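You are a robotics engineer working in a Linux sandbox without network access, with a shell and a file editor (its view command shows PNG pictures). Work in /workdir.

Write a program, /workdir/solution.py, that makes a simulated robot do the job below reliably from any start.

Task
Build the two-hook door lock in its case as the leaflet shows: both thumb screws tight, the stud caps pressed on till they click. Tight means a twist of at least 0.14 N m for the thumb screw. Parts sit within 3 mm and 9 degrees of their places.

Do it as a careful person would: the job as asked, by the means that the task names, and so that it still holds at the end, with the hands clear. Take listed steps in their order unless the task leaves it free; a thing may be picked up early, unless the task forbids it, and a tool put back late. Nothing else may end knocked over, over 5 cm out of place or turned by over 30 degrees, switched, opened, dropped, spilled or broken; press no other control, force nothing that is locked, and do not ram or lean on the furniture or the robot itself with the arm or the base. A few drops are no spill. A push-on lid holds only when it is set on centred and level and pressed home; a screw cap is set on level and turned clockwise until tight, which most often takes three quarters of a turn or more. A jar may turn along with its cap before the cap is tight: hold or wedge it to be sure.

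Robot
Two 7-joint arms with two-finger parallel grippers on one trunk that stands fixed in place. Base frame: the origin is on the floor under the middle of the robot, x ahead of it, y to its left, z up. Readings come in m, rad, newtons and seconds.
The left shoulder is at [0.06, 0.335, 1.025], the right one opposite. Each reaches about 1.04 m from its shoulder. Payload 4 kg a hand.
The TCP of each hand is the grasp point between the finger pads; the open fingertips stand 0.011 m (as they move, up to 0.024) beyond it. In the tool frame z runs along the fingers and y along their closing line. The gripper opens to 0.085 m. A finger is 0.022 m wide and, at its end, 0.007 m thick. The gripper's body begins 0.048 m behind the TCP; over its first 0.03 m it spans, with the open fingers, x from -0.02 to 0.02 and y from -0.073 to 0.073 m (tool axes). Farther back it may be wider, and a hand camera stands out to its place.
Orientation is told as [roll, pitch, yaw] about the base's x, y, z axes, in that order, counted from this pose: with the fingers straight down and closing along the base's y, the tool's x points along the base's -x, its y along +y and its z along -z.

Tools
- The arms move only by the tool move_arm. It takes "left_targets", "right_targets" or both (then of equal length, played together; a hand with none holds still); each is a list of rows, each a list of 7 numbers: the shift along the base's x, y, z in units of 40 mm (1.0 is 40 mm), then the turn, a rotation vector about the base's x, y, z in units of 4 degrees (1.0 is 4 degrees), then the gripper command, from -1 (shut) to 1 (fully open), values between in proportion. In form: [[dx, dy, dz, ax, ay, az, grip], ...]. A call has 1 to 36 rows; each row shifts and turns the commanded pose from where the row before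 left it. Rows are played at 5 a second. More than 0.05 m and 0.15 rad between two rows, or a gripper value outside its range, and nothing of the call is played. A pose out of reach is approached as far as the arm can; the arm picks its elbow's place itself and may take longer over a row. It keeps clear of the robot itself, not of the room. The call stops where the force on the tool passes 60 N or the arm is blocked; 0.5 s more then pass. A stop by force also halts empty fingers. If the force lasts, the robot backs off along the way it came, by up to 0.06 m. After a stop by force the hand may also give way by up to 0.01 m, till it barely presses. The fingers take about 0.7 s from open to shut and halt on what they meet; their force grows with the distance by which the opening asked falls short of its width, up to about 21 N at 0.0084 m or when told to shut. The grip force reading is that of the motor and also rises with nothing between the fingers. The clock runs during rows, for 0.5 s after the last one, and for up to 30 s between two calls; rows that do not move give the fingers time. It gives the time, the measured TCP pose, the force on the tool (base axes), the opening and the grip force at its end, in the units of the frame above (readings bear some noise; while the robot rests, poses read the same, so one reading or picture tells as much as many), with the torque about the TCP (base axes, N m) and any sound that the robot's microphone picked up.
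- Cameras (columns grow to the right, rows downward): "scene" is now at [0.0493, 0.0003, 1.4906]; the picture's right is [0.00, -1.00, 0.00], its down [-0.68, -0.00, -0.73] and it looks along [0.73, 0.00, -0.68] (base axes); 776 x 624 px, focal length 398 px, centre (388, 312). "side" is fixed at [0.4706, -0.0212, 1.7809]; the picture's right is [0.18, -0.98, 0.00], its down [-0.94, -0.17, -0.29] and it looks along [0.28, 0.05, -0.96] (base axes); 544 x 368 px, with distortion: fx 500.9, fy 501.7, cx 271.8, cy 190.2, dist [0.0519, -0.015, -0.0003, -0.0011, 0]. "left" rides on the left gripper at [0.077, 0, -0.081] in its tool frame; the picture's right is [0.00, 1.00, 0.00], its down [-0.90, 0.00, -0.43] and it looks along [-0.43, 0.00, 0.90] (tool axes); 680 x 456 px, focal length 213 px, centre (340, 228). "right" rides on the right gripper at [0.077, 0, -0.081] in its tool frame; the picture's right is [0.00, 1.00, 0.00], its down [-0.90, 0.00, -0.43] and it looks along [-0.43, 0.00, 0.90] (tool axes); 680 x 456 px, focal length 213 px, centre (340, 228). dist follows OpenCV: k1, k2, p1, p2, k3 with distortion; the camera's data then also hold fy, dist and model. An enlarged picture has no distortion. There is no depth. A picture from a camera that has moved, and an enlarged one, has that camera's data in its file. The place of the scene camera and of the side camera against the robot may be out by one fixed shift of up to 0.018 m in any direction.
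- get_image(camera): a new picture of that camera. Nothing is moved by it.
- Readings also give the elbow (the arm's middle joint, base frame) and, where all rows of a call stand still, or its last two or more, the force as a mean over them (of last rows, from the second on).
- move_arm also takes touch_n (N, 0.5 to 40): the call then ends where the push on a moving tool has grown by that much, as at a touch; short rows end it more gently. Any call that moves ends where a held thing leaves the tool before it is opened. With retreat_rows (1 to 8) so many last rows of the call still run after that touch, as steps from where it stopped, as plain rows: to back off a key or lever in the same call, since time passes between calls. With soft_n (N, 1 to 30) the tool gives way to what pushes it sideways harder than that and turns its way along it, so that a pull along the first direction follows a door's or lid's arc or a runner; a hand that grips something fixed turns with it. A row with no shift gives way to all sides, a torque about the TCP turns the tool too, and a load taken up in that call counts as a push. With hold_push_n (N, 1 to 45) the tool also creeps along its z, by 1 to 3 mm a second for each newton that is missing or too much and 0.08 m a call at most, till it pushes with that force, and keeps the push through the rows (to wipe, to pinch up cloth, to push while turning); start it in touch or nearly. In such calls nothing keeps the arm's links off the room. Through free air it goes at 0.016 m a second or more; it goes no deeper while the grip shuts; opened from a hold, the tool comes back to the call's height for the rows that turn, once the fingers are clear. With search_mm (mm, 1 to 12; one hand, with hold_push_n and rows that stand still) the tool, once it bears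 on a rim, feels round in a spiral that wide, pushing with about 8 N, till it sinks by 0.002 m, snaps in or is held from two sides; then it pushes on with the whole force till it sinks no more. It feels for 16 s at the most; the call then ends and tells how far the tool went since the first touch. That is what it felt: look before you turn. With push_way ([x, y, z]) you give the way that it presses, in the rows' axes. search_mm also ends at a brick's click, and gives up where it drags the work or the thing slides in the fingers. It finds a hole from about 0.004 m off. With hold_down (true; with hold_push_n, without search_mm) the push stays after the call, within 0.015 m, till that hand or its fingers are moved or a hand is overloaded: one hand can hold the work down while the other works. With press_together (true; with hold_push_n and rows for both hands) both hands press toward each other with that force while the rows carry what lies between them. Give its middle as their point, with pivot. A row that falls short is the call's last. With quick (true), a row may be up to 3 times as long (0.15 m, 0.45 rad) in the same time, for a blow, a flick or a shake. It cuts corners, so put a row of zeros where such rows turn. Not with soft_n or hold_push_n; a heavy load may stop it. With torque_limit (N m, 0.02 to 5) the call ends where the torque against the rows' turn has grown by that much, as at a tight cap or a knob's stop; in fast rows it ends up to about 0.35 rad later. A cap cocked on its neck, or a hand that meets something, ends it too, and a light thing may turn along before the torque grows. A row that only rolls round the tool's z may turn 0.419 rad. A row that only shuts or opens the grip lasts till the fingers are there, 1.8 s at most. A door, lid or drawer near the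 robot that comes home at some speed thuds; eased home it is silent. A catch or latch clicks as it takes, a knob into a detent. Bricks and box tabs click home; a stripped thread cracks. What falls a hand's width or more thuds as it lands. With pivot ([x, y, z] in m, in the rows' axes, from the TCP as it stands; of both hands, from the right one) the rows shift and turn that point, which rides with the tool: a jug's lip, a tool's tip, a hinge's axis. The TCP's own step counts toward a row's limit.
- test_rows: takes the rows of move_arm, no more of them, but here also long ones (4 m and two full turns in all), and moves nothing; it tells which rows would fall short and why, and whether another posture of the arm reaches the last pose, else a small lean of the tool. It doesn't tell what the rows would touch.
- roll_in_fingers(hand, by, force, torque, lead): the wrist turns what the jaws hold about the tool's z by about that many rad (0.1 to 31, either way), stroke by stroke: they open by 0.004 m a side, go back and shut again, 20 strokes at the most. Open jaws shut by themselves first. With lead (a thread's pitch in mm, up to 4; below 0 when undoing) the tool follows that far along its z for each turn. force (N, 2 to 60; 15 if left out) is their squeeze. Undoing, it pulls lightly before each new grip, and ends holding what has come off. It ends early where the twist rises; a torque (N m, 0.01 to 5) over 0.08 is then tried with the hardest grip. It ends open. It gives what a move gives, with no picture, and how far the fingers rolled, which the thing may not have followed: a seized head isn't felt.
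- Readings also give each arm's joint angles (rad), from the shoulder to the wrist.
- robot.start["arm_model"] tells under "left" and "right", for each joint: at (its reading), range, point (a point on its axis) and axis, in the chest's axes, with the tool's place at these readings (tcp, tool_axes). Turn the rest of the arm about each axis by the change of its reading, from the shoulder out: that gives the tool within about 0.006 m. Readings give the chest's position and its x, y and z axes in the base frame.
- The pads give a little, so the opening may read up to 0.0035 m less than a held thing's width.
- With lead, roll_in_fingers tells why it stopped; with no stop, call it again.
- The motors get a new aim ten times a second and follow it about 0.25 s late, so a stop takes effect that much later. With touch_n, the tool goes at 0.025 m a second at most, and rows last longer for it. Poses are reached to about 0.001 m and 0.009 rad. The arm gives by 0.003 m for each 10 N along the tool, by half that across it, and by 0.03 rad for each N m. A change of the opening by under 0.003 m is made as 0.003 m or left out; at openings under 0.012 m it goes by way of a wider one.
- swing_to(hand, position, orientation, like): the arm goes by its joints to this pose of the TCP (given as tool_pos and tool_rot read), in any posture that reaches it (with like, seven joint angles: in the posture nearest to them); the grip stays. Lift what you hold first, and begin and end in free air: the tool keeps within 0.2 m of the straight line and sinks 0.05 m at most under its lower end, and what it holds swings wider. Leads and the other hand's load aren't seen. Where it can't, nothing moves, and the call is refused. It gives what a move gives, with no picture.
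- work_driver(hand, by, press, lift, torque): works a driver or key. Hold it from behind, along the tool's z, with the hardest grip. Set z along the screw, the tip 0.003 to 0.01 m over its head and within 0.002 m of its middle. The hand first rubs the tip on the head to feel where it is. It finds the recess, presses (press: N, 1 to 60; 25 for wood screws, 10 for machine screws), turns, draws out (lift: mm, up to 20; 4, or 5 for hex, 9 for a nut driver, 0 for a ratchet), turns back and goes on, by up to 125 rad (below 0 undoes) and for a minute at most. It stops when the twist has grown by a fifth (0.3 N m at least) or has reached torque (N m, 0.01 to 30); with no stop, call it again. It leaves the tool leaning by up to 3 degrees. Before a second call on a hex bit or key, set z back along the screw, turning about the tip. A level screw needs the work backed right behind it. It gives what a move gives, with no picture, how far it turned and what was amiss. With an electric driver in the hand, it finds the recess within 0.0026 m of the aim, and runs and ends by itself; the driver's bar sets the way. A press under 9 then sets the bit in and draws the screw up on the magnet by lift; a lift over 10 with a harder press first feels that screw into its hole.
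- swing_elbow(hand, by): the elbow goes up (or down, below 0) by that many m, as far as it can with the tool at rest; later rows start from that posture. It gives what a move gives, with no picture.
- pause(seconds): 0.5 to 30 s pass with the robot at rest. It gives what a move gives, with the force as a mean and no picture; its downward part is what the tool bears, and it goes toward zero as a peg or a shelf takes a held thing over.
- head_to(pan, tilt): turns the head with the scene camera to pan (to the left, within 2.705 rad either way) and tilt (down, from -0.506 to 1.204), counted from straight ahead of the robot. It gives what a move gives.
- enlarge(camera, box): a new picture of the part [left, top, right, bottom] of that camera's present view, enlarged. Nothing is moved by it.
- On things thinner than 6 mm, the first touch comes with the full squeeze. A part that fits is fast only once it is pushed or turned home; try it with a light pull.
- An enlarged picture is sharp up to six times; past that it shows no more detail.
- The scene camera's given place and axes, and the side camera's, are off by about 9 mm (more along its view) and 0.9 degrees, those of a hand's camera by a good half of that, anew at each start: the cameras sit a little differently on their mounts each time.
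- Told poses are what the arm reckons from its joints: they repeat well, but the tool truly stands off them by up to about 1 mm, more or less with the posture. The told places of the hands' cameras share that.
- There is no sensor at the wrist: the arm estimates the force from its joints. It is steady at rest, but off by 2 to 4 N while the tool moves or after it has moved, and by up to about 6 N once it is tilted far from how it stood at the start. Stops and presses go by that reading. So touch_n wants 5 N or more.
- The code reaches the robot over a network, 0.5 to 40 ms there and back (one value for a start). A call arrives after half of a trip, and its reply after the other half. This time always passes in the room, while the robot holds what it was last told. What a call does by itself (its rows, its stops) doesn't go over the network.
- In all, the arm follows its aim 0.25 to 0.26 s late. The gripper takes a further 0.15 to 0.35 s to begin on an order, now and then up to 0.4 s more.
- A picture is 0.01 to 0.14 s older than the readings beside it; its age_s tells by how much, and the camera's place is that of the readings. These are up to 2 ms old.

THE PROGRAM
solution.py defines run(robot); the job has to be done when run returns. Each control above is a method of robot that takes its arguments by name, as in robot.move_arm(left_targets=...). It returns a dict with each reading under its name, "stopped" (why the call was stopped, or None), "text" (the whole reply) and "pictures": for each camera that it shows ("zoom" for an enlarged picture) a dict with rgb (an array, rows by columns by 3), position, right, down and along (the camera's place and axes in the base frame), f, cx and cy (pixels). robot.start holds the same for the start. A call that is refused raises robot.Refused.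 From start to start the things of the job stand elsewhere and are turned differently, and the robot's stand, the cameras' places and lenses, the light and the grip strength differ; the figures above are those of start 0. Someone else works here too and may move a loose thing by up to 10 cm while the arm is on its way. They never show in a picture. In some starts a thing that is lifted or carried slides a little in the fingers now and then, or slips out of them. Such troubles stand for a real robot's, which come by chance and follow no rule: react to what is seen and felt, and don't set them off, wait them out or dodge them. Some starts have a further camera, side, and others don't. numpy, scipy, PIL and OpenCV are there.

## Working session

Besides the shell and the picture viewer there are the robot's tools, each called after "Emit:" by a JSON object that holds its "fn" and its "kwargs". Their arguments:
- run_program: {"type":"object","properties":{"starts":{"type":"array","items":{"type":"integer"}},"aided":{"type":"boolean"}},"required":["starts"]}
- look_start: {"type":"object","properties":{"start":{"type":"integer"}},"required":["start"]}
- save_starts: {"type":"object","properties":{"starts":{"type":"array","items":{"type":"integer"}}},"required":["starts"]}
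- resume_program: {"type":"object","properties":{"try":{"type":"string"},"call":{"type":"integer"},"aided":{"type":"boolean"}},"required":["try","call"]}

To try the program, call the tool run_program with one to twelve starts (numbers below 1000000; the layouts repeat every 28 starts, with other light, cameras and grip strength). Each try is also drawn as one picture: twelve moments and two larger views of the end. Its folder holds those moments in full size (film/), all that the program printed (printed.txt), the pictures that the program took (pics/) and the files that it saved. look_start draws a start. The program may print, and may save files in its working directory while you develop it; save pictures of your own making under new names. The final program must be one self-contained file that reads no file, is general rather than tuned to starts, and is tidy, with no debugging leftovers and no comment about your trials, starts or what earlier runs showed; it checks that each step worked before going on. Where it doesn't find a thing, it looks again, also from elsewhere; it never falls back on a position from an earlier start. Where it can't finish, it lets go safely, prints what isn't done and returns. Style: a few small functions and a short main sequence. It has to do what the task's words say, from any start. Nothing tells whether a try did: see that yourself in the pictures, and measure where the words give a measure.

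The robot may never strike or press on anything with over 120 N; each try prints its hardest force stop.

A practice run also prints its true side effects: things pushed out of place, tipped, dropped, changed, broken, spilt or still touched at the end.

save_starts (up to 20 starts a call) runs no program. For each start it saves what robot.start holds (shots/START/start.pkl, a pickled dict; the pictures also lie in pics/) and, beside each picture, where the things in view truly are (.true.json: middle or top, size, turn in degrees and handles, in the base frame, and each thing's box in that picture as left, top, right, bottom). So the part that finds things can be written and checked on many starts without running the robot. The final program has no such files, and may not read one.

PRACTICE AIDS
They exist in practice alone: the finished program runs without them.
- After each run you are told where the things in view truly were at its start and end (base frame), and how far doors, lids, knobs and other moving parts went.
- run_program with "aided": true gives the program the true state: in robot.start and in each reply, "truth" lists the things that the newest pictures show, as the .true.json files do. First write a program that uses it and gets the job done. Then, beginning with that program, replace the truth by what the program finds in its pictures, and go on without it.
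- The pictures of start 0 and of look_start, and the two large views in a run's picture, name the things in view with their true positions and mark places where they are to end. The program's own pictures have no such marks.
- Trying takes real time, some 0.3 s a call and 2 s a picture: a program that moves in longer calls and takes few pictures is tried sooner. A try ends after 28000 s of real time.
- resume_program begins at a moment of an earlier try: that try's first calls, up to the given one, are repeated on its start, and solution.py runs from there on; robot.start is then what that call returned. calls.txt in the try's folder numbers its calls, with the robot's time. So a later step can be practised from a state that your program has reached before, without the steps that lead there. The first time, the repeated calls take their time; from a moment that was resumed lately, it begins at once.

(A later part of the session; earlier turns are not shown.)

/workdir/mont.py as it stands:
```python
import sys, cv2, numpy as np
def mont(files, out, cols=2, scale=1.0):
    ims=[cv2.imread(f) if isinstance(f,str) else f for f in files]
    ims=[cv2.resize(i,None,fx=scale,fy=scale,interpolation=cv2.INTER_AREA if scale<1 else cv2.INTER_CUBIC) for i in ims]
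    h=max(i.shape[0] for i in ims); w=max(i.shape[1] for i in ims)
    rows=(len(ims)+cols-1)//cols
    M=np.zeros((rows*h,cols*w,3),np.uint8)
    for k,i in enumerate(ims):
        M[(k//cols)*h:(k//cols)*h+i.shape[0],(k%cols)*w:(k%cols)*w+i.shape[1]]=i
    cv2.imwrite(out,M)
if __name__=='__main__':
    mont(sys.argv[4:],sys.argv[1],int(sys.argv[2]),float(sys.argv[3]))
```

Emit:
{"fn": "run_program", "kwargs": {"starts": [100,101,102,103,104,105,106,107,108,109,110,111], "aided": true}}

```text
start 100: the program ran to its end; ended at 252 s after 143 calls; force stops 0; side effects: none; picture: runs/030_start100/film.png
truly, at the start (base frame, m): lock case middle [0.677, 0.001, 0.754], turned -93.0 degrees; lock hook middle [0.583, 0.177, 0.748], turned -173.0 degrees; guide block middle [0.557, 0.407, 0.748], turned -127.0 degrees; lock hook middle [0.752, 0.09, 0.748], turned 167.0 degrees; guide block middle [0.8, 0.046, 0.748], turned -170.0 degrees; drive hub middle [0.661, 0.366, 0.748], turned 74.0 degrees; strike plunger middle [0.523, 0.166, 0.745], turned -176.0 degrees; detent block middle [0.54, 0.326, 0.747], turned 58.0 degrees; drive bar middle [0.649, 0.228, 0.753], turned -88.0 degrees; faceplate middle [0.581, -0.038, 0.749], turned -76.0 degrees; lock cover middle [0.767, 0.298, 0.763], turned -98.0 degrees; square spindle middle [0.785, -0.355, 0.765], turned -90.0 degrees; backplate middle [0.718, -0.248, 0.744], turned -91.0 degrees; key cylinder middle [0.554, -0.224, 0.751], turned -104.0 degrees; thumb lever middle [0.746, -0.444, 0.748], turned 154.0 degrees; pull handle middle [0.643, -0.295, 0.761], turned -93.0 degrees
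truly, at the end (base frame, m): lock case middle [0.65, -0.011, 0.754], turned 110.0 degrees; lock hook middle [0.583, 0.177, 0.748], turned -173.0 degrees; guide block middle [0.557, 0.407, 0.748], turned -127.0 degrees; lock hook middle [0.752, 0.09, 0.748], turned 167.0 degrees; guide block middle [0.8, 0.046, 0.748], turned -170.0 degrees; drive hub middle [0.65, -0.01, 0.751], turned 110.0 degrees; strike plunger middle [0.523, 0.166, 0.745], turned -176.0 degrees; detent block middle [0.54, 0.326, 0.747], turned 58.0 degrees; drive bar middle [0.649, 0.228, 0.753], turned -88.0 degrees; faceplate middle [0.581, -0.038, 0.749], turned -76.0 degrees; lock cover middle [0.767, 0.298, 0.763], turned -98.0 degrees; square spindle middle [0.785, -0.355, 0.765], turned -90.0 degrees; backplate middle [0.718, -0.248, 0.744], turned -91.0 degrees; key cylinder middle [0.554, -0.224, 0.751], turned -104.0 degrees; thumb lever middle [0.746, -0.444, 0.748], turned 154.0 degrees; pull handle middle [0.643, -0.295, 0.761], turned -93.0 degrees

start 101: the program ran to its end; ended at 239 s after 144 calls; force stops 0; side effects: none; picture: runs/030_start101/film.png
truly, at the start (base frame, m): lock case middle [0.694, 0.005, 0.754], turned -167.0 degrees; lock hook middle [0.636, 0.29, 0.748], turned 27.0 degrees; guide block middle [0.762, 0.144, 0.748], turned 42.0 degrees; lock hook middle [0.669, 0.439, 0.748], turned 92.0 degrees; guide block middle [0.595, 0.182, 0.748], turned 147.0 degrees; drive hub middle [0.589, 0.12, 0.748], turned -2.0 degrees; strike plunger middle [0.562, 0.282, 0.745], turned -28.0 degrees; detent block middle [0.568, 0.34, 0.747], turned -119.0 degrees; drive bar middle [0.705, 0.325, 0.753], turned -91.0 degrees;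 faceplate middle [0.508, 0.07, 0.749], turned 95.0 degrees; lock cover middle [0.782, 0.324, 0.764], turned -91.0 degrees; square spindle middle [0.785, -0.255, 0.765], turned -90.0 degrees; backplate middle [0.716, -0.19, 0.744], turned -91.0 degrees; key cylinder middle [0.839, -0.372, 0.751], turned -71.0 degrees; thumb lever middle [0.766, -0.365, 0.748], turned -74.0 degrees; pull handle middle [0.543, -0.381, 0.761], turned -92.0 degrees
truly, at the end (base frame, m): lock case middle [0.621, 0.0, 0.754], turned 70.0 degrees; lock hook middle [0.636, 0.29, 0.748], turned 27.0 degrees; guide block middle [0.762, 0.144, 0.748], turned 42.0 degrees; lock hook middle [0.669, 0.439, 0.748], turned 92.0 degrees; guide block middle [0.595, 0.182, 0.748], turned 147.0 degrees; drive hub middle [0.62, -0.001, 0.751], turned 70.0 degrees; strike plunger middle [0.562, 0.282, 0.745], turned -28.0 degrees; detent block middle [0.568, 0.34, 0.747], turned -119.0 degrees; drive bar middle [0.705, 0.325, 0.753], turned -91.0 degrees; faceplate middle [0.508, 0.07, 0.749], turned 95.0 degrees; lock cover middle [0.782, 0.324, 0.764], turned -91.0 degrees; square spindle middle [0.785, -0.255, 0.765], turned -90.0 degrees; backplate middle [0.716, -0.19, 0.744], turned -91.0 degrees; key cylinder middle [0.839, -0.372, 0.751], turned -71.0 degrees; thumb lever middle [0.766, -0.365, 0.748], turned -74.0 degrees; pull handle middle [0.543, -0.381, 0.761], turned -92.0 degrees

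start 102: the program ran to its end; ended at 377 s after 208 calls; force stops 0; side effects: none; picture: runs/030_start102/film.png
truly, at the start (base frame, m): lock case middle [0.646, -0.066, 0.754], turned -70.0 degrees; lock hook middle [0.633, 0.155, 0.748], turned -177.0 degrees; guide block middle [0.652, 0.084, 0.748], turned -29.0 degrees; lock hook middle [0.532, 0.176, 0.748], turned -175.0 degrees; guide block middle [0.587, 0.116, 0.748], turned 14.0 degrees; drive hub middle [0.527, 0.329, 0.748], turned 125.0 degrees; strike plunger middle [0.6, 0.256, 0.745], turned 13.0 degrees; detent block middle [0.809, 0.119, 0.747], turned -6.0 degrees; drive bar middle [0.686, 0.202, 0.753], turned -90.0 degrees; faceplate middle [0.532, -0.036, 0.749], turned -94.0 degrees; lock cover middle [0.732, 0.351, 0.754], turned 174.0 degrees; square spindle middle [0.785, -0.355, 0.765], turned -90.0 degrees; backplate middle [0.761, -0.462, 0.744], turned 52.0 degrees; key cylinder middle [0.546, -0.309, 0.751], turned 169.0 degrees; thumb lever middle [0.526, -0.396, 0.748], turned -78.0 degrees; pull handle middle [0.65, -0.288, 0.761], turned 62.0 degrees
truly, at the end (base frame, m): lock case middle [0.61, -0.06, 0.754], turned -90.0 degrees; lock hook middle [0.633, 0.155, 0.748], turned -177.0 degrees; guide block middle [0.652, 0.084, 0.748], turned -29.0 degrees; lock hook middle [0.532, 0.176, 0.748], turned -175.0 degrees; guide block middle [0.587, 0.116, 0.748], turned 14.0 degrees; drive hub middle [0.61, -0.061, 0.751], turned -90.0 degrees; strike plunger middle [0.6, 0.256, 0.745], turned 13.0 degrees; detent block middle [0.809, 0.119, 0.747], turned -6.0 degrees; drive bar middle [0.686, 0.202, 0.753], turned -90.0 degrees; faceplate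 middle [0.532, -0.036, 0.749], turned -94.0 degrees; lock cover middle [0.732, 0.351, 0.754], turned 174.0 degrees; square spindle middle [0.785, -0.355, 0.765], turned -90.0 degrees; backplate middle [0.761, -0.462, 0.744], turned 52.0 degrees; key cylinder middle [0.546, -0.309, 0.751], turned 169.0 degrees; thumb lever middle [0.526, -0.396, 0.748], turned -78.0 degrees; pull handle middle [0.65, -0.288, 0.761], turned 62.0 degrees

start 103: the program ran to its end; ended at 223 s after 130 calls; force stops 0; side effects: none; picture: runs/030_start103/film.png
truly, at the start (base frame, m): lock case middle [0.704, -0.025, 0.754], turned -178.0 degrees; lock hook middle [0.616, 0.122, 0.748], turned -101.0 degrees; guide block middle [0.535, 0.238, 0.748], turned 48.0 degrees; lock hook middle [0.62, 0.198, 0.748], turned -118.0 degrees; guide block middle [0.907, 0.223, 0.748], turned 92.0 degrees; drive hub middle [0.674, 0.058, 0.748], turned -156.0 degrees; strike plunger middle [0.512, 0.301, 0.745], turned 178.0 degrees; detent block middle [0.593, 0.041, 0.747], turned -127.0 degrees; drive bar middle [0.696, 0.193, 0.753], turned -81.0 degrees; faceplate middle [0.533, -0.04, 0.749], turned -85.0 degrees; lock cover middle [0.701, 0.349, 0.754], turned -13.0 degrees; square spindle middle [0.785, -0.355, 0.765], turned -90.0 degrees; backplate middle [0.703, -0.296, 0.744], turned -103.0 degrees; key cylinder middle [0.519, -0.356, 0.751], turned 94.0 degrees; thumb lever middle [0.752, -0.173, 0.748], turned 107.0 degrees; pull handle middle [0.582, -0.252, 0.761], turned -95.0 degrees
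truly, at the end (base frame, m): lock case middle [0.55, -0.041, 0.754], turned -80.0 degrees; lock hook middle [0.616, 0.122, 0.748], turned -101.0 degrees; guide block middle [0.535, 0.238, 0.748], turned 48.0 degrees; lock hook middle [0.62, 0.198, 0.748], turned -118.0 degrees; guide block middle [0.907, 0.223, 0.748], turned 92.0 degrees; drive hub middle [0.55, -0.041, 0.751], turned -80.0 degrees; strike plunger middle [0.512, 0.301, 0.745], turned 178.0 degrees; detent block middle [0.593, 0.041, 0.747], turned -127.0 degrees; drive bar middle [0.696, 0.193, 0.753], turned -81.0 degrees; faceplate middle [0.678, -0.444, 0.749], turned -30.0 degrees; lock cover middle [0.701, 0.349, 0.754], turned -13.0 degrees; square spindle middle [0.785, -0.355, 0.765], turned -90.0 degrees; backplate middle [0.703, -0.296, 0.744], turned -103.0 degrees; key cylinder middle [0.519, -0.356, 0.751], turned 94.0 degrees; thumb lever middle [0.752, -0.173, 0.748], turned 107.0 degrees; pull handle middle [0.582, -0.252, 0.761], turned -95.0 degrees

start 104: the program ran to its end; ended at 337 s after 207 calls; force stops 0; side effects: none; picture: runs/030_start104/film.png
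truly, at the start (base frame, m): lock case middle [0.724, -0.044, 0.754], turned -103.0 degrees; lock hook middle [0.558, 0.231, 0.748], turned 136.0 degrees; guide block middle [0.533, 0.315, 0.748], turned 32.0 degrees; lock hook middle [0.631, 0.006, 0.748], turned -4.0 degrees; guide block middle [0.686, 0.338, 0.748], turned -174.0 degrees; drive hub middle [0.638, 0.219, 0.748], turned -110.0 degrees; strike plunger middle [0.546, 0.396, 0.745], turned -94.0 degrees; detent block middle [0.66, 0.115, 0.747], turned 84.0 degrees; drive bar middle [0.706, 0.178, 0.753], turned -86.0 degrees; faceplate middle [0.532, 0.046, 0.749], turned -98.0 degrees; lock cover middle [0.767, 0.214, 0.764], turned -85.0 degrees; square spindle middle [0.785, -0.355, 0.765], turned -90.0 degrees; backplate middle [0.687, -0.283, 0.744], turned -80.0 degrees; key cylinder middle [0.808, -0.453, 0.751], turned 71.0 degrees; thumb lever middle [0.683, -0.411, 0.748], turned 135.0 degrees; pull handle middle [0.58, -0.181, 0.761], turned 64.0 degrees
truly, at the end (base frame, m): lock case middle [0.551, 0.04, 0.754], turned 90.0 degrees; lock hook middle [0.558, 0.231, 0.748], turned 136.0 degrees; guide block middle [0.533, 0.315, 0.748], turned 32.0 degrees; lock hook middle [0.631, 0.006, 0.748], turned -4.0 degrees; guide block middle [0.686, 0.338, 0.748], turned -174.0 degrees; drive hub middle [0.55, 0.039, 0.751], turned 90.0 degrees; strike plunger middle [0.546, 0.396, 0.745], turned -94.0 degrees; detent block middle [0.66, 0.115, 0.747], turned 84.0 degrees; drive bar middle [0.706, 0.178, 0.753], turned -86.0 degrees; faceplate middle [0.585, -0.4, 0.749], turned 90.0 degrees; lock cover middle [0.767, 0.214, 0.764], turned -85.0 degrees; square spindle middle [0.785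, -0.355, 0.765], turned -90.0 degrees; backplate middle [0.687, -0.283, 0.744], turned -80.0 degrees; key cylinder middle [0.808, -0.453, 0.751], turned 71.0 degrees; thumb lever middle [0.683, -0.411, 0.748], turned 135.0 degrees; pull handle middle [0.58, -0.181, 0.761], turned 64.0 degrees
Trouble: the case slipped out of the fingers.
Trouble: the hub is not as it was.

start 105: the program ran to its end; ended at 154 s after 105 calls; force stops 0; side effects: none; picture: runs/030_start105/film.png
truly, at the start (base frame, m): lock case middle [0.648, 0.052, 0.754], turned 94.0 degrees; lock hook middle [0.755, -0.124, 0.748], turned 62.0 degrees; guide block middle [0.515, 0.099, 0.748], turned -41.0 degrees; lock hook middle [0.553, 0.215, 0.748], turned 10.0 degrees; guide block middle [0.534, 0.429, 0.748], turned -94.0 degrees; drive hub middle [0.84, 0.283, 0.748], turned -156.0 degrees; strike plunger middle [0.557, 0.285, 0.745], turned 59.0 degrees; detent block middle [0.654, 0.389, 0.747], turned 40.0 degrees; drive bar middle [0.678, 0.279, 0.753], turned -84.0 degrees; faceplate middle [0.556, -0.018, 0.749], turned -89.0 degrees; lock cover middle [0.769, 0.307, 0.764], turned -91.0 degrees; square spindle middle [0.785, -0.305, 0.765], turned -90.0 degrees; backplate middle [0.715, -0.248, 0.744], turned -94.0 degrees; key cylinder middle [0.618, -0.312, 0.751], turned 79.0 degrees; thumb lever middle [0.705, -0.416, 0.748], turned 99.0 degrees; pull handle middle [0.622, -0.171, 0.761], turned 93.0 degrees
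truly, at the end (base frame, m): lock case middle [0.64, 0.031, 0.754], turned 110.0 degrees; lock hook middle [0.674, -0.013, 0.751], turned 110.0 degrees; guide block middle [0.515, 0.099, 0.748], turned -41.0 degrees; lock hook middle [0.553, 0.215, 0.748], turned 10.0 degrees; guide block middle [0.534, 0.429, 0.748], turned -94.0 degrees; drive hub middle [0.84, 0.283, 0.748], turned -156.0 degrees; strike plunger middle [0.557, 0.285, 0.745], turned 59.0 degrees; detent block middle [0.654, 0.389, 0.747], turned 40.0 degrees; drive bar middle [0.678, 0.279, 0.753], turned -84.0 degrees; faceplate middle [0.556, -0.018, 0.749], turned -89.0 degrees; lock cover middle [0.769, 0.307, 0.764], turned -91.0 degrees; square spindle middle [0.785, -0.305, 0.765], turned -90.0 degrees; backplate middle [0.715, -0.248, 0.744], turned -94.0 degrees; key cylinder middle [0.618, -0.312, 0.751], turned 79.0 degrees; thumb lever middle [0.705, -0.416, 0.748], turned 99.0 degrees; pull handle middle [0.622, -0.171, 0.761], turned 93.0 degrees

start 106: the program ran to its end; ended at 319 s after 162 calls; force stops 0; side effects: none; picture: runs/030_start106/film.png
truly, at the start (base frame, m): lock case middle [0.724, -0.035, 0.754], turned -80.0 degrees; lock hook middle [0.533, 0.065, 0.748], turned 98.0 degrees; guide block middle [0.613, 0.089, 0.748], turned -148.0 degrees; lock hook middle [0.59, 0.334, 0.748], turned 159.0 degrees; guide block middle [0.526, 0.264, 0.748], turned -134.0 degrees; drive hub middle [0.555, 0.215, 0.748], turned 100.0 degrees; strike plunger middle [0.585, 0.15, 0.745], turned -127.0 degrees; detent block middle [0.522, 0.33, 0.747], turned 158.0 degrees; drive bar middle [0.669, 0.198, 0.753], turned -82.0 degrees;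 faceplate middle [0.553, -0.097, 0.749], turned -105.0 degrees; lock cover middle [0.745, 0.208, 0.764], turned -82.0 degrees; square spindle middle [0.785, -0.355, 0.765], turned -90.0 degrees; backplate middle [0.703, -0.327, 0.744], turned -79.0 degrees; key cylinder middle [0.664, -0.217, 0.751], turned -116.0 degrees; thumb lever middle [0.897, -0.376, 0.748], turned -4.0 degrees; pull handle middle [0.575, -0.35, 0.761], turned -61.0 degrees
truly, at the end (base frame, m): lock case middle [0.63, -0.06, 0.754], turned 70.0 degrees; lock hook middle [0.627, -0.115, 0.751], turned 70.0 degrees; guide block middle [0.613, 0.089, 0.748], turned -148.0 degrees; lock hook middle [0.59, 0.334, 0.748], turned 159.0 degrees; guide block middle [0.526, 0.264, 0.748], turned -134.0 degrees; drive hub middle [0.555, 0.215, 0.748], turned 100.0 degrees; strike plunger middle [0.585, 0.15, 0.745], turned -127.0 degrees; detent block middle [0.522, 0.33, 0.747], turned 158.0 degrees; drive bar middle [0.669, 0.198, 0.753], turned -82.0 degrees; faceplate middle [0.553, -0.097, 0.749], turned -105.0 degrees; lock cover middle [0.745, 0.208, 0.764], turned -82.0 degrees; square spindle middle [0.785, -0.355, 0.765], turned -90.0 degrees; backplate middle [0.703, -0.327, 0.744], turned -79.0 degrees; key cylinder middle [0.664, -0.217, 0.751], turned -116.0 degrees; thumb lever middle [0.897, -0.376, 0.748], turned -4.0 degrees; pull handle middle [0.575, -0.35, 0.761], turned -61.0 degrees

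start 107: the program ran to its end; ended at 432 s after 250 calls; force stops 0; side effects: none; picture: runs/030_start107/film.png
truly, at the start (base frame, m): lock case middle [0.752, 0.065, 0.754], turned -92.0 degrees; lock hook middle [0.652, 0.187, 0.748], turned -106.0 degrees; guide block middle [0.554, 0.333, 0.748], turned 125.0 degrees; lock hook middle [0.653, 0.08, 0.748], turned -99.0 degrees; guide block middle [0.535, 0.224, 0.748], turned 39.0 degrees; drive hub middle [0.578, 0.273, 0.748], turned 169.0 degrees; strike plunger middle [0.637, 0.417, 0.745], turned -6.0 degrees; detent block middle [0.571, 0.369, 0.747], turned 167.0 degrees; drive bar middle [0.687, 0.314, 0.753], turned -95.0 degrees; faceplate middle [0.547, 0.05, 0.749], turned -90.0 degrees; lock cover middle [0.764, 0.307, 0.764], turned -95.0 degrees; square spindle middle [0.785, -0.255, 0.765], turned -90.0 degrees; backplate middle [0.558, -0.222, 0.744], turned -88.0 degrees; key cylinder middle [0.536, -0.351, 0.751], turned -40.0 degrees; thumb lever middle [0.661, -0.043, 0.748], turned 114.0 degrees; pull handle middle [0.658, -0.192, 0.761], turned 117.0 degrees
truly, at the end (base frame, m): lock case middle [0.551, 0.02, 0.754], turned 90.0 degrees; lock hook middle [0.752, -0.034, 0.755], turned -81.0 degrees; guide block middle [0.554, 0.333, 0.748], turned 125.0 degrees; lock hook middle [0.653, 0.08, 0.748], turned -99.0 degrees; guide block middle [0.535, 0.224, 0.748], turned 39.0 degrees; drive hub middle [0.578, 0.273, 0.748], turned 169.0 degrees; strike plunger middle [0.637, 0.417, 0.745], turned -6.0 degrees; detent block middle [0.571, 0.369, 0.747], turned 167.0 degrees; drive bar middle [0.687, 0.314, 0.753], turned -95.0 degrees; faceplate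 middle [0.742, -0.356, 0.749], turned 150.0 degrees; lock cover middle [0.764, 0.307, 0.764], turned -95.0 degrees; square spindle middle [0.785, -0.255, 0.765], turned -90.0 degrees; backplate middle [0.558, -0.222, 0.744], turned -88.0 degrees; key cylinder middle [0.536, -0.351, 0.751], turned -40.0 degrees; thumb lever middle [0.661, -0.043, 0.748], turned 114.0 degrees; pull handle middle [0.658, -0.192, 0.761], turned 117.0 degrees
Trouble: the hook is not as it was.
Trouble: the hook is not as it was.
Trouble: the hook is not as it was.
Trouble: the fingers did not close on the hook.

start 108: the program ran to its end; ended at 289 s after 195 calls; force stops 0; side effects: none; picture: runs/030_start108/film.png
truly, at the start (base frame, m): lock case middle [0.669, 0.012, 0.754], turned -93.0 degrees; lock hook middle [0.575, 0.043, 0.748], turned -21.0 degrees; guide block middle [0.611, 0.273, 0.748], turned 56.0 degrees; lock hook middle [0.567, 0.171, 0.748], turned 89.0 degrees; guide block middle [0.699, 0.39, 0.748], turned -111.0 degrees; drive hub middle [0.651, 0.394, 0.748], turned 32.0 degrees; strike plunger middle [0.527, 0.235, 0.745], turned -111.0 degrees; detent block middle [0.572, -0.068, 0.747], turned -71.0 degrees; drive bar middle [0.684, 0.238, 0.753], turned -94.0 degrees; faceplate middle [0.514, -0.072, 0.749], turned -89.0 degrees; lock cover middle [0.761, 0.234, 0.764], turned -94.0 degrees; square spindle middle [0.785, -0.305, 0.765], turned -90.0 degrees; backplate middle [0.684, -0.165, 0.744], turned -15.0 degrees; key cylinder middle [0.749, -0.254, 0.751], turned -117.0 degrees; thumb lever middle [0.66, -0.368, 0.748], turned -17.0 degrees; pull handle middle [0.56, -0.18, 0.761], turned 95.0 degrees
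truly, at the end (base frame, m): lock case middle [0.639, 0.02, 0.754], turned 90.0 degrees; lock hook middle [0.575, 0.043, 0.748], turned -21.0 degrees; guide block middle [0.611, 0.273, 0.748], turned 56.0 degrees; lock hook middle [0.567, 0.171, 0.748], turned 89.0 degrees; guide block middle [0.699, 0.39, 0.748], turned -111.0 degrees; drive hub middle [0.651, 0.394, 0.748], turned 32.0 degrees; strike plunger middle [0.527, 0.235, 0.745], turned -111.0 degrees; detent block middle [0.572, -0.068, 0.747], turned -71.0 degrees; drive bar middle [0.559, 0.359, 0.743], turned 90.0 degrees; faceplate middle [0.514, -0.072, 0.749], turned -89.0 degrees; lock cover middle [0.761, 0.234, 0.764], turned -94.0 degrees; square spindle middle [0.785, -0.305, 0.765], turned -90.0 degrees; backplate middle [0.684, -0.165, 0.744], turned -15.0 degrees; key cylinder middle [0.749, -0.254, 0.751], turned -117.0 degrees; thumb lever middle [0.66, -0.368, 0.748], turned -17.0 degrees; pull handle middle [0.56, -0.18, 0.761], turned 95.0 degrees
Trouble: the case slipped out of the fingers.

start 109: the program ran to its end; ended at 254 s after 154 calls; force stops 0; side effects: none; picture: runs/030_start109/film.png
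truly, at the start (base frame, m): lock case middle [0.7, -0.05, 0.754], turned -90.0 degrees; lock hook middle [0.567, -0.01, 0.748], turned -144.0 degrees; guide block middle [0.513, 0.087, 0.748], turned -39.0 degrees; lock hook middle [0.575, 0.066, 0.748], turned 85.0 degrees; guide block middle [0.694, 0.358, 0.748], turned -5.0 degrees; drive hub middle [0.533, 0.212, 0.748], turned -86.0 degrees; strike plunger middle [0.667, 0.306, 0.745], turned 113.0 degrees; detent block middle [0.607, 0.224, 0.747], turned 27.0 degrees; drive bar middle [0.688, 0.171, 0.753], turned -92.0 degrees; faceplate middle [0.509, -0.215, 0.749], turned 95.0 degrees; lock cover middle [0.771, 0.208, 0.764], turned 87.0 degrees; square spindle middle [0.785, -0.355, 0.765], turned -90.0 degrees; backplate middle [0.869, -0.383, 0.744], turned -99.0 degrees; key cylinder middle [0.598, -0.241, 0.751], turned 26.0 degrees; thumb lever middle [0.597, -0.356, 0.748], turned 54.0 degrees; pull handle middle [0.67, -0.3, 0.761], turned 110.0 degrees
truly, at the end (base frame, m): lock case middle [0.63, 0.03, 0.754], turned 120.0 degrees; lock hook middle [0.567, -0.01, 0.748], turned -144.0 degrees; guide block middle [0.513, 0.087, 0.748], turned -39.0 degrees; lock hook middle [0.562, 0.314, 0.748], turned 90.0 degrees; guide block middle [0.694, 0.358, 0.748], turned -5.0 degrees; drive hub middle [0.533, 0.212, 0.748], turned -86.0 degrees; strike plunger middle [0.667, 0.306, 0.745], turned 113.0 degrees; detent block middle [0.607, 0.224, 0.747], turned 27.0 degrees; drive bar middle [0.688, 0.171, 0.753], turned -92.0 degrees; faceplate middle [0.509, -0.215, 0.749], turned 95.0 degrees; lock cover middle [0.629, 0.029, 0.775], turned 120.0 degrees; square spindle middle [0.785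, -0.355, 0.765], turned -90.0 degrees; backplate middle [0.869, -0.383, 0.744], turned -99.0 degrees; key cylinder middle [0.598, -0.241, 0.751], turned 26.0 degrees; thumb lever middle [0.597, -0.356, 0.748], turned 54.0 degrees; pull handle middle [0.67, -0.3, 0.761], turned 110.0 degrees

start 110: the program ran to its end; ended at 231 s after 148 calls; force stops 0; side effects: none; picture: runs/030_start110/film.png
truly, at the start (base frame, m): lock case middle [0.678, 0.11, 0.754], turned -127.0 degrees; lock hook middle [0.671, 0.452, 0.748], turned -58.0 degrees; guide block middle [0.551, 0.373, 0.748], turned -131.0 degrees; lock hook middle [0.541, 0.482, 0.748], turned -83.0 degrees; guide block middle [0.514, 0.418, 0.748], turned 36.0 degrees; drive hub middle [0.581, 0.278, 0.748], turned -152.0 degrees; strike plunger middle [0.652, 0.335, 0.745], turned 24.0 degrees; detent block middle [0.516, 0.316, 0.747], turned 83.0 degrees; drive bar middle [0.708, 0.309, 0.753], turned -84.0 degrees; faceplate middle [0.531, 0.041, 0.749], turned -94.0 degrees; lock cover middle [0.841, 0.354, 0.763], turned 148.0 degrees; square spindle middle [0.785, -0.255, 0.765], turned -90.0 degrees; backplate middle [0.536, -0.308, 0.744], turned -68.0 degrees; key cylinder middle [0.635, -0.292, 0.751], turned -12.0 degrees; thumb lever middle [0.615, -0.126, 0.748], turned -145.0 degrees; pull handle middle [0.714, -0.161, 0.761], turned -55.0 degrees
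truly, at the end (base frame, m): lock case middle [0.601, 0.089, 0.754], turned 80.0 degrees; lock hook middle [0.671, 0.452, 0.748], turned -58.0 degrees; guide block middle [0.551, 0.373, 0.748], turned -131.0 degrees; lock hook middle [0.541, 0.482, 0.748], turned -83.0 degrees; guide block middle [0.572, 0.061, 0.751], turned -100.0 degrees; drive hub middle [0.581, 0.278, 0.748], turned -152.0 degrees; strike plunger middle [0.652, 0.335, 0.745], turned 24.0 degrees; detent block middle [0.516, 0.316, 0.747], turned 83.0 degrees; drive bar middle [0.708, 0.309, 0.753], turned -84.0 degrees; faceplate middle [0.531, 0.041, 0.749], turned -94.0 degrees; lock cover middle [0.841, 0.354, 0.763], turned 148.0 degrees; square spindle middle [0.785, -0.255, 0.765], turned -90.0 degrees; backplate middle [0.536, -0.308, 0.744], turned -68.0 degrees; key cylinder middle [0.635, -0.292, 0.751], turned -12.0 degrees; thumb lever middle [0.615, -0.126, 0.748], turned -145.0 degrees; pull handle middle [0.714, -0.161, 0.761], turned -55.0 degrees

start 111: the program ran to its end; ended at 583 s after 376 calls; force stops 0; side effects: none; picture: runs/030_start111/film.png
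truly, at the start (base frame, m): lock case middle [0.703, -0.025, 0.754], turned -83.0 degrees; lock hook middle [0.604, 0.012, 0.748], turned 12.0 degrees; guide block middle [0.529, 0.312, 0.748], turned 136.0 degrees; lock hook middle [0.53, 0.392, 0.748], turned -169.0 degrees; guide block middle [0.629, 0.365, 0.748], turned 115.0 degrees; drive hub middle [0.676, 0.14, 0.748], turned -97.0 degrees; strike plunger middle [0.618, 0.107, 0.745], turned -147.0 degrees; detent block middle [0.592, 0.202, 0.747], turned 138.0 degrees; drive bar middle [0.694, 0.25, 0.753], turned -76.0 degrees; faceplate middle [0.52, -0.05, 0.749], turned 79.0 degrees; lock cover middle [0.768, 0.268, 0.764], turned -76.0 degrees; square spindle middle [0.785, -0.305, 0.765], turned -90.0 degrees; backplate middle [0.654, -0.239, 0.744], turned -137.0 degrees; key cylinder middle [0.848, -0.256, 0.751], turned -30.0 degrees; thumb lever middle [0.788, -0.043, 0.748], turned 105.0 degrees; pull handle middle [0.577, -0.443, 0.761], turned -105.0 degrees
truly, at the end (base frame, m): lock case middle [0.61, -0.06, 0.754], turned 80.0 degrees; lock hook middle [0.693, -0.329, 0.748], turned -60.0 degrees; guide block middle [0.529, 0.312, 0.748], turned 136.0 degrees; lock hook middle [0.53, 0.392, 0.748], turned -169.0 degrees; guide block middle [0.629, 0.365, 0.748], turned 115.0 degrees; drive hub middle [0.676, 0.14, 0.748], turned -97.0 degrees; strike plunger middle [0.618, 0.107, 0.745], turned -147.0 degrees; detent block middle [0.592, 0.202, 0.747], turned 138.0 degrees; drive bar middle [0.694, 0.25, 0.753], turned -76.0 degrees; faceplate middle [0.52, -0.05, 0.749], turned 79.0 degrees; lock cover middle [0.768, 0.268, 0.764], turned -76.0 degrees; square spindle middle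 [0.785, -0.305, 0.765], turned -90.0 degrees; backplate middle [0.654, -0.239, 0.744], turned -137.0 degrees; key cylinder middle [0.848, -0.256, 0.751], turned -30.0 degrees; thumb lever middle [0.55, 0.14, 0.748], turned 90.0 degrees; pull handle middle [0.577, -0.443, 0.761], turned -105.0 degrees
Trouble: the hook slipped out of the fingers.
Trouble: the hook slipped out of the fingers.
```

```bash
cd /workdir; for k in 100 101 102 103 104 105 106 107 108 109 110 111; do echo "== $k"; sed -n '/STEP 4/,$p' runs/030_start$k/log.txt | grep -aE "TROUBLE|SEARCH|PULLOUT|RESULT|TRUTH|NOPLAN|Error|picked|lowered|touch|SURVEY" | sed 's/array//g; s/ stance.*goal/ goal/' | cut -d' ' -f1,4- | tr -s ' ' | cut -c1-110 | head -40; done
```

```text
== 100
152s picked left 23.8 open 23.9 cost 10.2 goal [610. 370. 751.8] [90. 0. 0.]
168s lowered [0. 0. 0.]
172s TRUTH set [([610.0, 361.0, 757.0], 0.0, 90)]
172s NOPLAN
189s picked left 23.8 open 23.6 cost 6.9 goal [610. 370. 756.] [ 25.8 44.7 113.4]
210s lowered [ 0.3 -0.2 -5.4]
214s TRUTH set [([602.0, 366.0, 748.0], 120.0, 0)]
240s picked left 23.8 open 23.9 cost 2.3 goal [654.9 -8.8 743. ] [ 0. 0. 110.]
248s touch hub [-0.4 -0.3 -0.3 0.1 -0. -0.2] level 0.2
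252s RESULT True
== 101
142s picked left 23.8 open 24.0 cost 9.1 goal [550. 430. 751.8] [87.8 23.5 23.5]
153s lowered [-0.3 0. 0. ]
156s TRUTH set [([554.0, 422.0, 757.0], 30.0, 90)]
156s NOPLAN
173s picked left 23.8 open 23.5 cost 7.1 goal [550. 430. 756.] [ 14.9 55.5 140.9]
195s lowered [-0.1 0.2 -5.2]
198s TRUTH set [([545.0, 423.0, 748.0], 151.0, 0)]
224s picked left 23.8 open 24.0 cost 2.5 goal [625.1 -1.6 743. ] [ 0. 0. 70.]
236s touch hub [-0.6 -0.3 -0.5 -0.1 -0.1 -0.2] level -0.3
239s RESULT True
== 102
147s picked left 23.8 open 23.9 cost 9.1 goal [550. 370. 751.8] [87.8 23.5 23.5]
175s lowered [ 0.6 -0.9 0. ]
178s TRUTH set [([555.0, 362.0, 757.0], 30.0, 90)]
178s NOPLAN
178s PULLOUT hub [550.6 369.1 751.8] [87.8 23.5 23.5]
228s TRUTH pulled [([560.0, 351.0, 748.0], -151.0, 0)]
256s SURVEY wanted ['hub', 'faceplate'] found [('hub', '[559. 356.1 740. ] [ -0. -0. -150.9]'), ('faceplate', 
294s SEARCH hub [562. 350.] gain 21.0 (([594. , 406.7, 748.6]), ([-0.02, 0. , 1. ]), -140) 38s
346s picked left 23.8 open 23.9 cost 3.3 goal [605.3 -61.4 743. ] [ -0. -0. -90.4]
373s touch hub [-0. 0.3 -0.2 0.1 -0.2 0.1] level -0.3
377s RESULT True
== 103
153s NOPLAN
191s picked left 23.8 open 24.1 cost 2.2 goal [545.5 -41.5 743. ] [ 0. 0. -80.]
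220s touch hub [-0.2 0. -0.1 0.1 -0. -0.4] level -0.2
223s RESULT True
== 104
256s NOPLAN
271s TROUBLE the hub is not as it was
293s SURVEY wanted ['hub'] found [('hub', '[690.3 293.1 740. ] [ -0. -0. -110.2]')]
316s picked left 23.8 open 24.1 cost 2.7 goal [555.3 39.8 743. ] [ 0. 0. 90.]
333s touch hub [-0.4 -0. 0.7 0.2 0.3 0.2] level -0.2
336s RESULT True
== 105
109s NOPLAN
139s picked right 22 open 22.0 cost 3.0 goal [664.3 -22.1 743. ] [ 0. 0. 110.]
150s touch hook [-0.2 -0.2 0.2 -0.1 0.1 0. ] level 0.1
154s RESULT True
== 106
175s picked left 70 open 69.9 cost 14.8 goal [760. -50. 751.3] [ 12.6 -89.1 0. ]
194s lowered [-0.5 -0.6 -0.4]
197s TRUTH set [([752.0, -63.0, 755.0], -81.0, 90), ([590.0, 334.0, 748.0], 159.0, 0)]
231s picked right 70 open 69.9 cost 11.6 goal [ 730. -140. 755.7] [ 57. -7. 140.9]
251s lowered [ 0.4 -0. -5.5]
254s TRUTH set [([729.0, -125.0, 748.0], 152.0, 0), ([590.0, 334.0, 748.0], 159.0, 0)]
289s picked right 22 open 22.1 cost 1.8 goal [ 614.9 -116.7 743. ] [ 0. 0. 70.]
315s touch hook [-0. -0. -0.1 -0. -0. 0. ] level -0.3
318s RESULT True
== 107
182s picked left 70 open 70.0 cost 14.1 goal [760. -20. 751.3] [ 12.6 -89.1 0. ]
202s lowered [-0.3 0.5 -0.5]
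205s TRUTH set [([752.0, -34.0, 755.0], -81.0, 90), ([653.0, 80.0, 748.0], -99.0, 0)]
205s NOPLAN
226s TROUBLE the hook is not as it was
255s SURVEY wanted ['hook', 'spindle'] found [('spindle', '[ 785.6 -254.4 744. ] [ 0. 0. 90.9]'), ('hook', '[7
286s TROUBLE the hook is not as it was
320s SURVEY wanted ['hook'] found [('hook', '[759.1 -19.8 751.3] [ 13.1 -89. 0.5]')]
353s TROUBLE the hook is not as it was
382s SURVEY wanted ['hook'] found [('hook', '[760.2 -19.7 751.3] [ 12.7 -89.1 0.1]')]
432s TROUBLE the fingers did not close on the hook
432s RESULT False
== 108
208s picked left 13 open 12.8 cost 4.3 goal [560. 360. 740.] [ 0. 0. 90.]
226s TRUTH rolled [([579.0, 362.0, 743.0], 150.0, 0)]
255s SURVEY wanted ['bar'] found [('bar', '[581.5 356.8 747.2] [ -3. -0.7 149.2]')]
274s picked left 13 open 12.8 cost 1.7 goal [628. 20.2 752. ] [ 0. 0. 90.]
285s lowered [-0.3 -0.7 0. ]
288s RESULT True
== 109
222s picked left 58 open 58.0 cost 7.2 goal [628.4 29.1 761. ] [ 0. 0. 120.]
234s touch cover [-0.3 -0.2 8.5 -0.2 -0.1 0.1] level 1.0
247s touch cover [-0.3 -0.4 1.4 0.2 0.4 -0. ] level 0.8
254s RESULT True
== 110
123s NOPLAN
123s PULLOUT guide [513.3 418.8 740. ] [ 0. 0. 33.]
164s TRUTH pulled [([551.0, 373.0, 748.0], -131.0, 0), ([550.0, -110.0, 748.0], -55.0, 0)]
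179s SURVEY wanted ['guide', 'faceplate'] found [('guide', '[ 549.6 -109.4 740. ] [ 0. 0. 123.3]'), ('faceplat
212s picked right 18 open 17.9 cost 2.2 goal [571.2 62.1 743. ] [ 0. 0. 80.]
227s touch guide [-0.1 0.2 -1.1 0.3 -0.1 0.1] level 0.0
231s RESULT True
== 111
411s picked left 40.5 open 40.3 cost 13.7 goal [760. 40. 749.4] [-20.3 125.6 127.3]
431s lowered [ 0.3 -0.3 -0.7]
436s TRUTH set [([748.0, 46.0, 748.0], -170.0, 90)]
436s PULLOUT lever [760.3 39.7 749.4] [-20.3 125.6 127.3]
480s TRUTH pulled [([552.0, 161.0, 748.0], 126.0, 90)]
501s SURVEY wanted ['faceplate', 'lever'] found [('lever', '[553. 148.3 749.4] [39.6 96.1 88.5]'), ('faceplate
537s picked left 40.5 open 40.3 cost 12.2 goal [550. 130. 744.1] [ 3.6 34.9 146.7]
547s lowered [ 0.4 -0.3 0.9]
550s TRUTH set [([540.0, 134.0, 748.0], 150.0, 0)]
569s picked left 19 open 18.9 cost 1.4 goal [615. -61.4 773. ] [ 0. -0. 80.]
580s lowered [ 0.2 -0.1 -0.1]
583s RESULT True
```

```bash
cd /workdir; sed -n '/NOPLAN/,$p' runs/030_start107/log.txt | cut -c1-190; ls runs/030_start107/o*.jpg | tail -8 | xargs python mont.py tmp/m.png 4 0.55
```

```text
205s c123 o6 NOPLAN
205s c123 o6 STEP 6 fit_part hook
205s c123 o6 PICK hook [759.7 -19.5 751.3] [ 12.6 -89.1   0. ]
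226s c131 o7    fit locate hook 0.17 [-2.3 -0.9  0.  -0.  -0.   0.5] | 0.17 [-2.3 -0.9  0.  -0.  -0.   0.5]
226s c131 o7 TROUBLE the hook is not as it was
255s c157 o7 SURVEY wanted ['hook', 'spindle'] found [('spindle', '[ 785.6 -254.4  744. ] [ 0.   0.  90.9]'), ('hook', '[760.  -19.5 751.3] [ 13.2 -89.    0.6]')]
260s c159 o8    fit locate hook 0.48 [-1.6 -0.3  0.  -0.   0.  -0.1] | 0.48 [-1.6 -0.3  0.  -0.   0.  -0.1]
260s c159 o8 PICK hook [758.4 -19.8 751.3] [ 13.1 -89.    0.6]
286s c167 o9    fit locate hook 0.14 [-1.7 -0.6  0.   0.  -0.  -0.1] | -0.01 [   3.     0.3   -0.1  -98.6 -143.5    9.1]
286s c167 o9 TROUBLE the hook is not as it was
320s c196 o9 SURVEY wanted ['hook'] found [('hook', '[759.1 -19.8 751.3] [ 13.1 -89.    0.5]')]
328s c198 o10    fit locate hook 0.47 [-0.5  0.2  0.  -0.  -0.   0.1] | 0.47 [-0.5  0.2  0.  -0.   0.   0.2]
328s c198 o10 PICK hook [758.6 -19.6 751.3] [ 13.2 -89.    0.6]
338s c199 o10    tuck right [ 205. -393. 1415.]
353s c207 o11    fit locate hook 0.15 [-1.8 -0.6  0.  -0.  -0.  -0.3] | 0.01 [   1.1    3.8   -0.1  -72.9 -159.3   10.5]
353s c207 o11 TROUBLE the hook is not as it was
382s c233 o11 SURVEY wanted ['hook'] found [('hook', '[760.2 -19.7 751.3] [ 12.7 -89.1   0.1]')]
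388s c235 o12    fit locate hook 0.46 [-1.6 -0.3  0.   0.   0.   0.5] | 0.46 [-1.6 -0.3  0.  -0.   0.   0.5]
388s c235 o12 PICK hook [758.6 -20.  751.3] [ 13.1 -89.    0.5]
397s c236 o12    tuck right [ 205. -394. 1415.]
409s c244 o13    fit locate hook 0.55 [-0.1  0.2  0.  -0.  -0.  -0.1] | 0.55 [-0.1  0.2  0.  -0.   0.  -0. ]
432s c250 o13    reach False level 0.0->0.0 gap 2.4 off [ 1.2 -2.1 -4.7 -0.3 -0.4 -0.4]
432s c250 o13 TROUBLE the fingers did not close on the hook
432s c250 o13 RESULT False
432s c250 o13 END real 710 cpu 61
```

View /workdir/tmp/m.png

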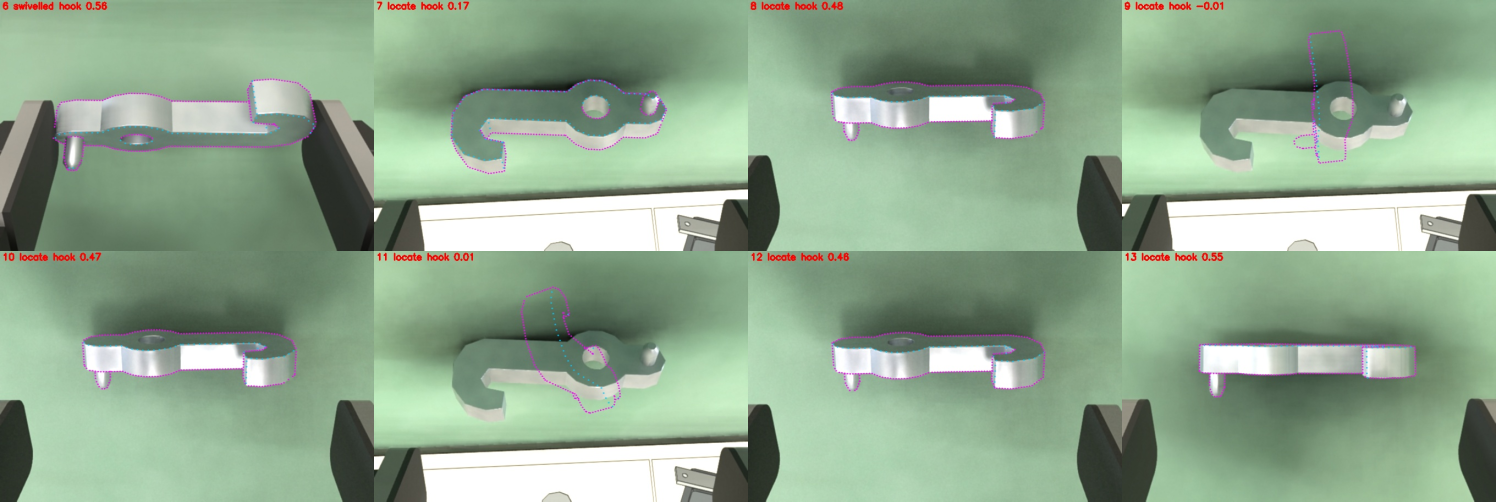

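```bash
cd /workdir; tail -5 runs/030_start107/calls.txt | cut -c1-600; grep -a "reach" runs/0{28,29,30}_*/log.txt | grep -a "reach False" | cut -c1-150
```

```text
246 415.6 s move_arm
247 425.5 s swing_to
248 426.5 s move_arm
249 428.8 s move_arm
250 431.5 s move_arm
runs/028_start71/log.txt:1392s c569 o93    reach False level -0.4->-0.4 gap 3.0 off [-0.3  0.5  6.8  0.1  0.1  0.4]
runs/028_start76/log.txt:1460s c605 o93    reach False level -0.7->-0.7 gap 27.7 off [ 0.8 -0.1  3.2  0.1 -0.  -0.2]
runs/029_start90/log.txt:465s c276 o15    reach False level 0.5->0.5 gap 25.0 off [ 0.3  0.6  8.3  0.4 -0.1  0.1]
runs/030_start107/log.txt:432s c250 o13    reach False level 0.0->0.0 gap 2.4 off [ 1.2 -2.1 -4.7 -0.3 -0.4 -0.4]
```

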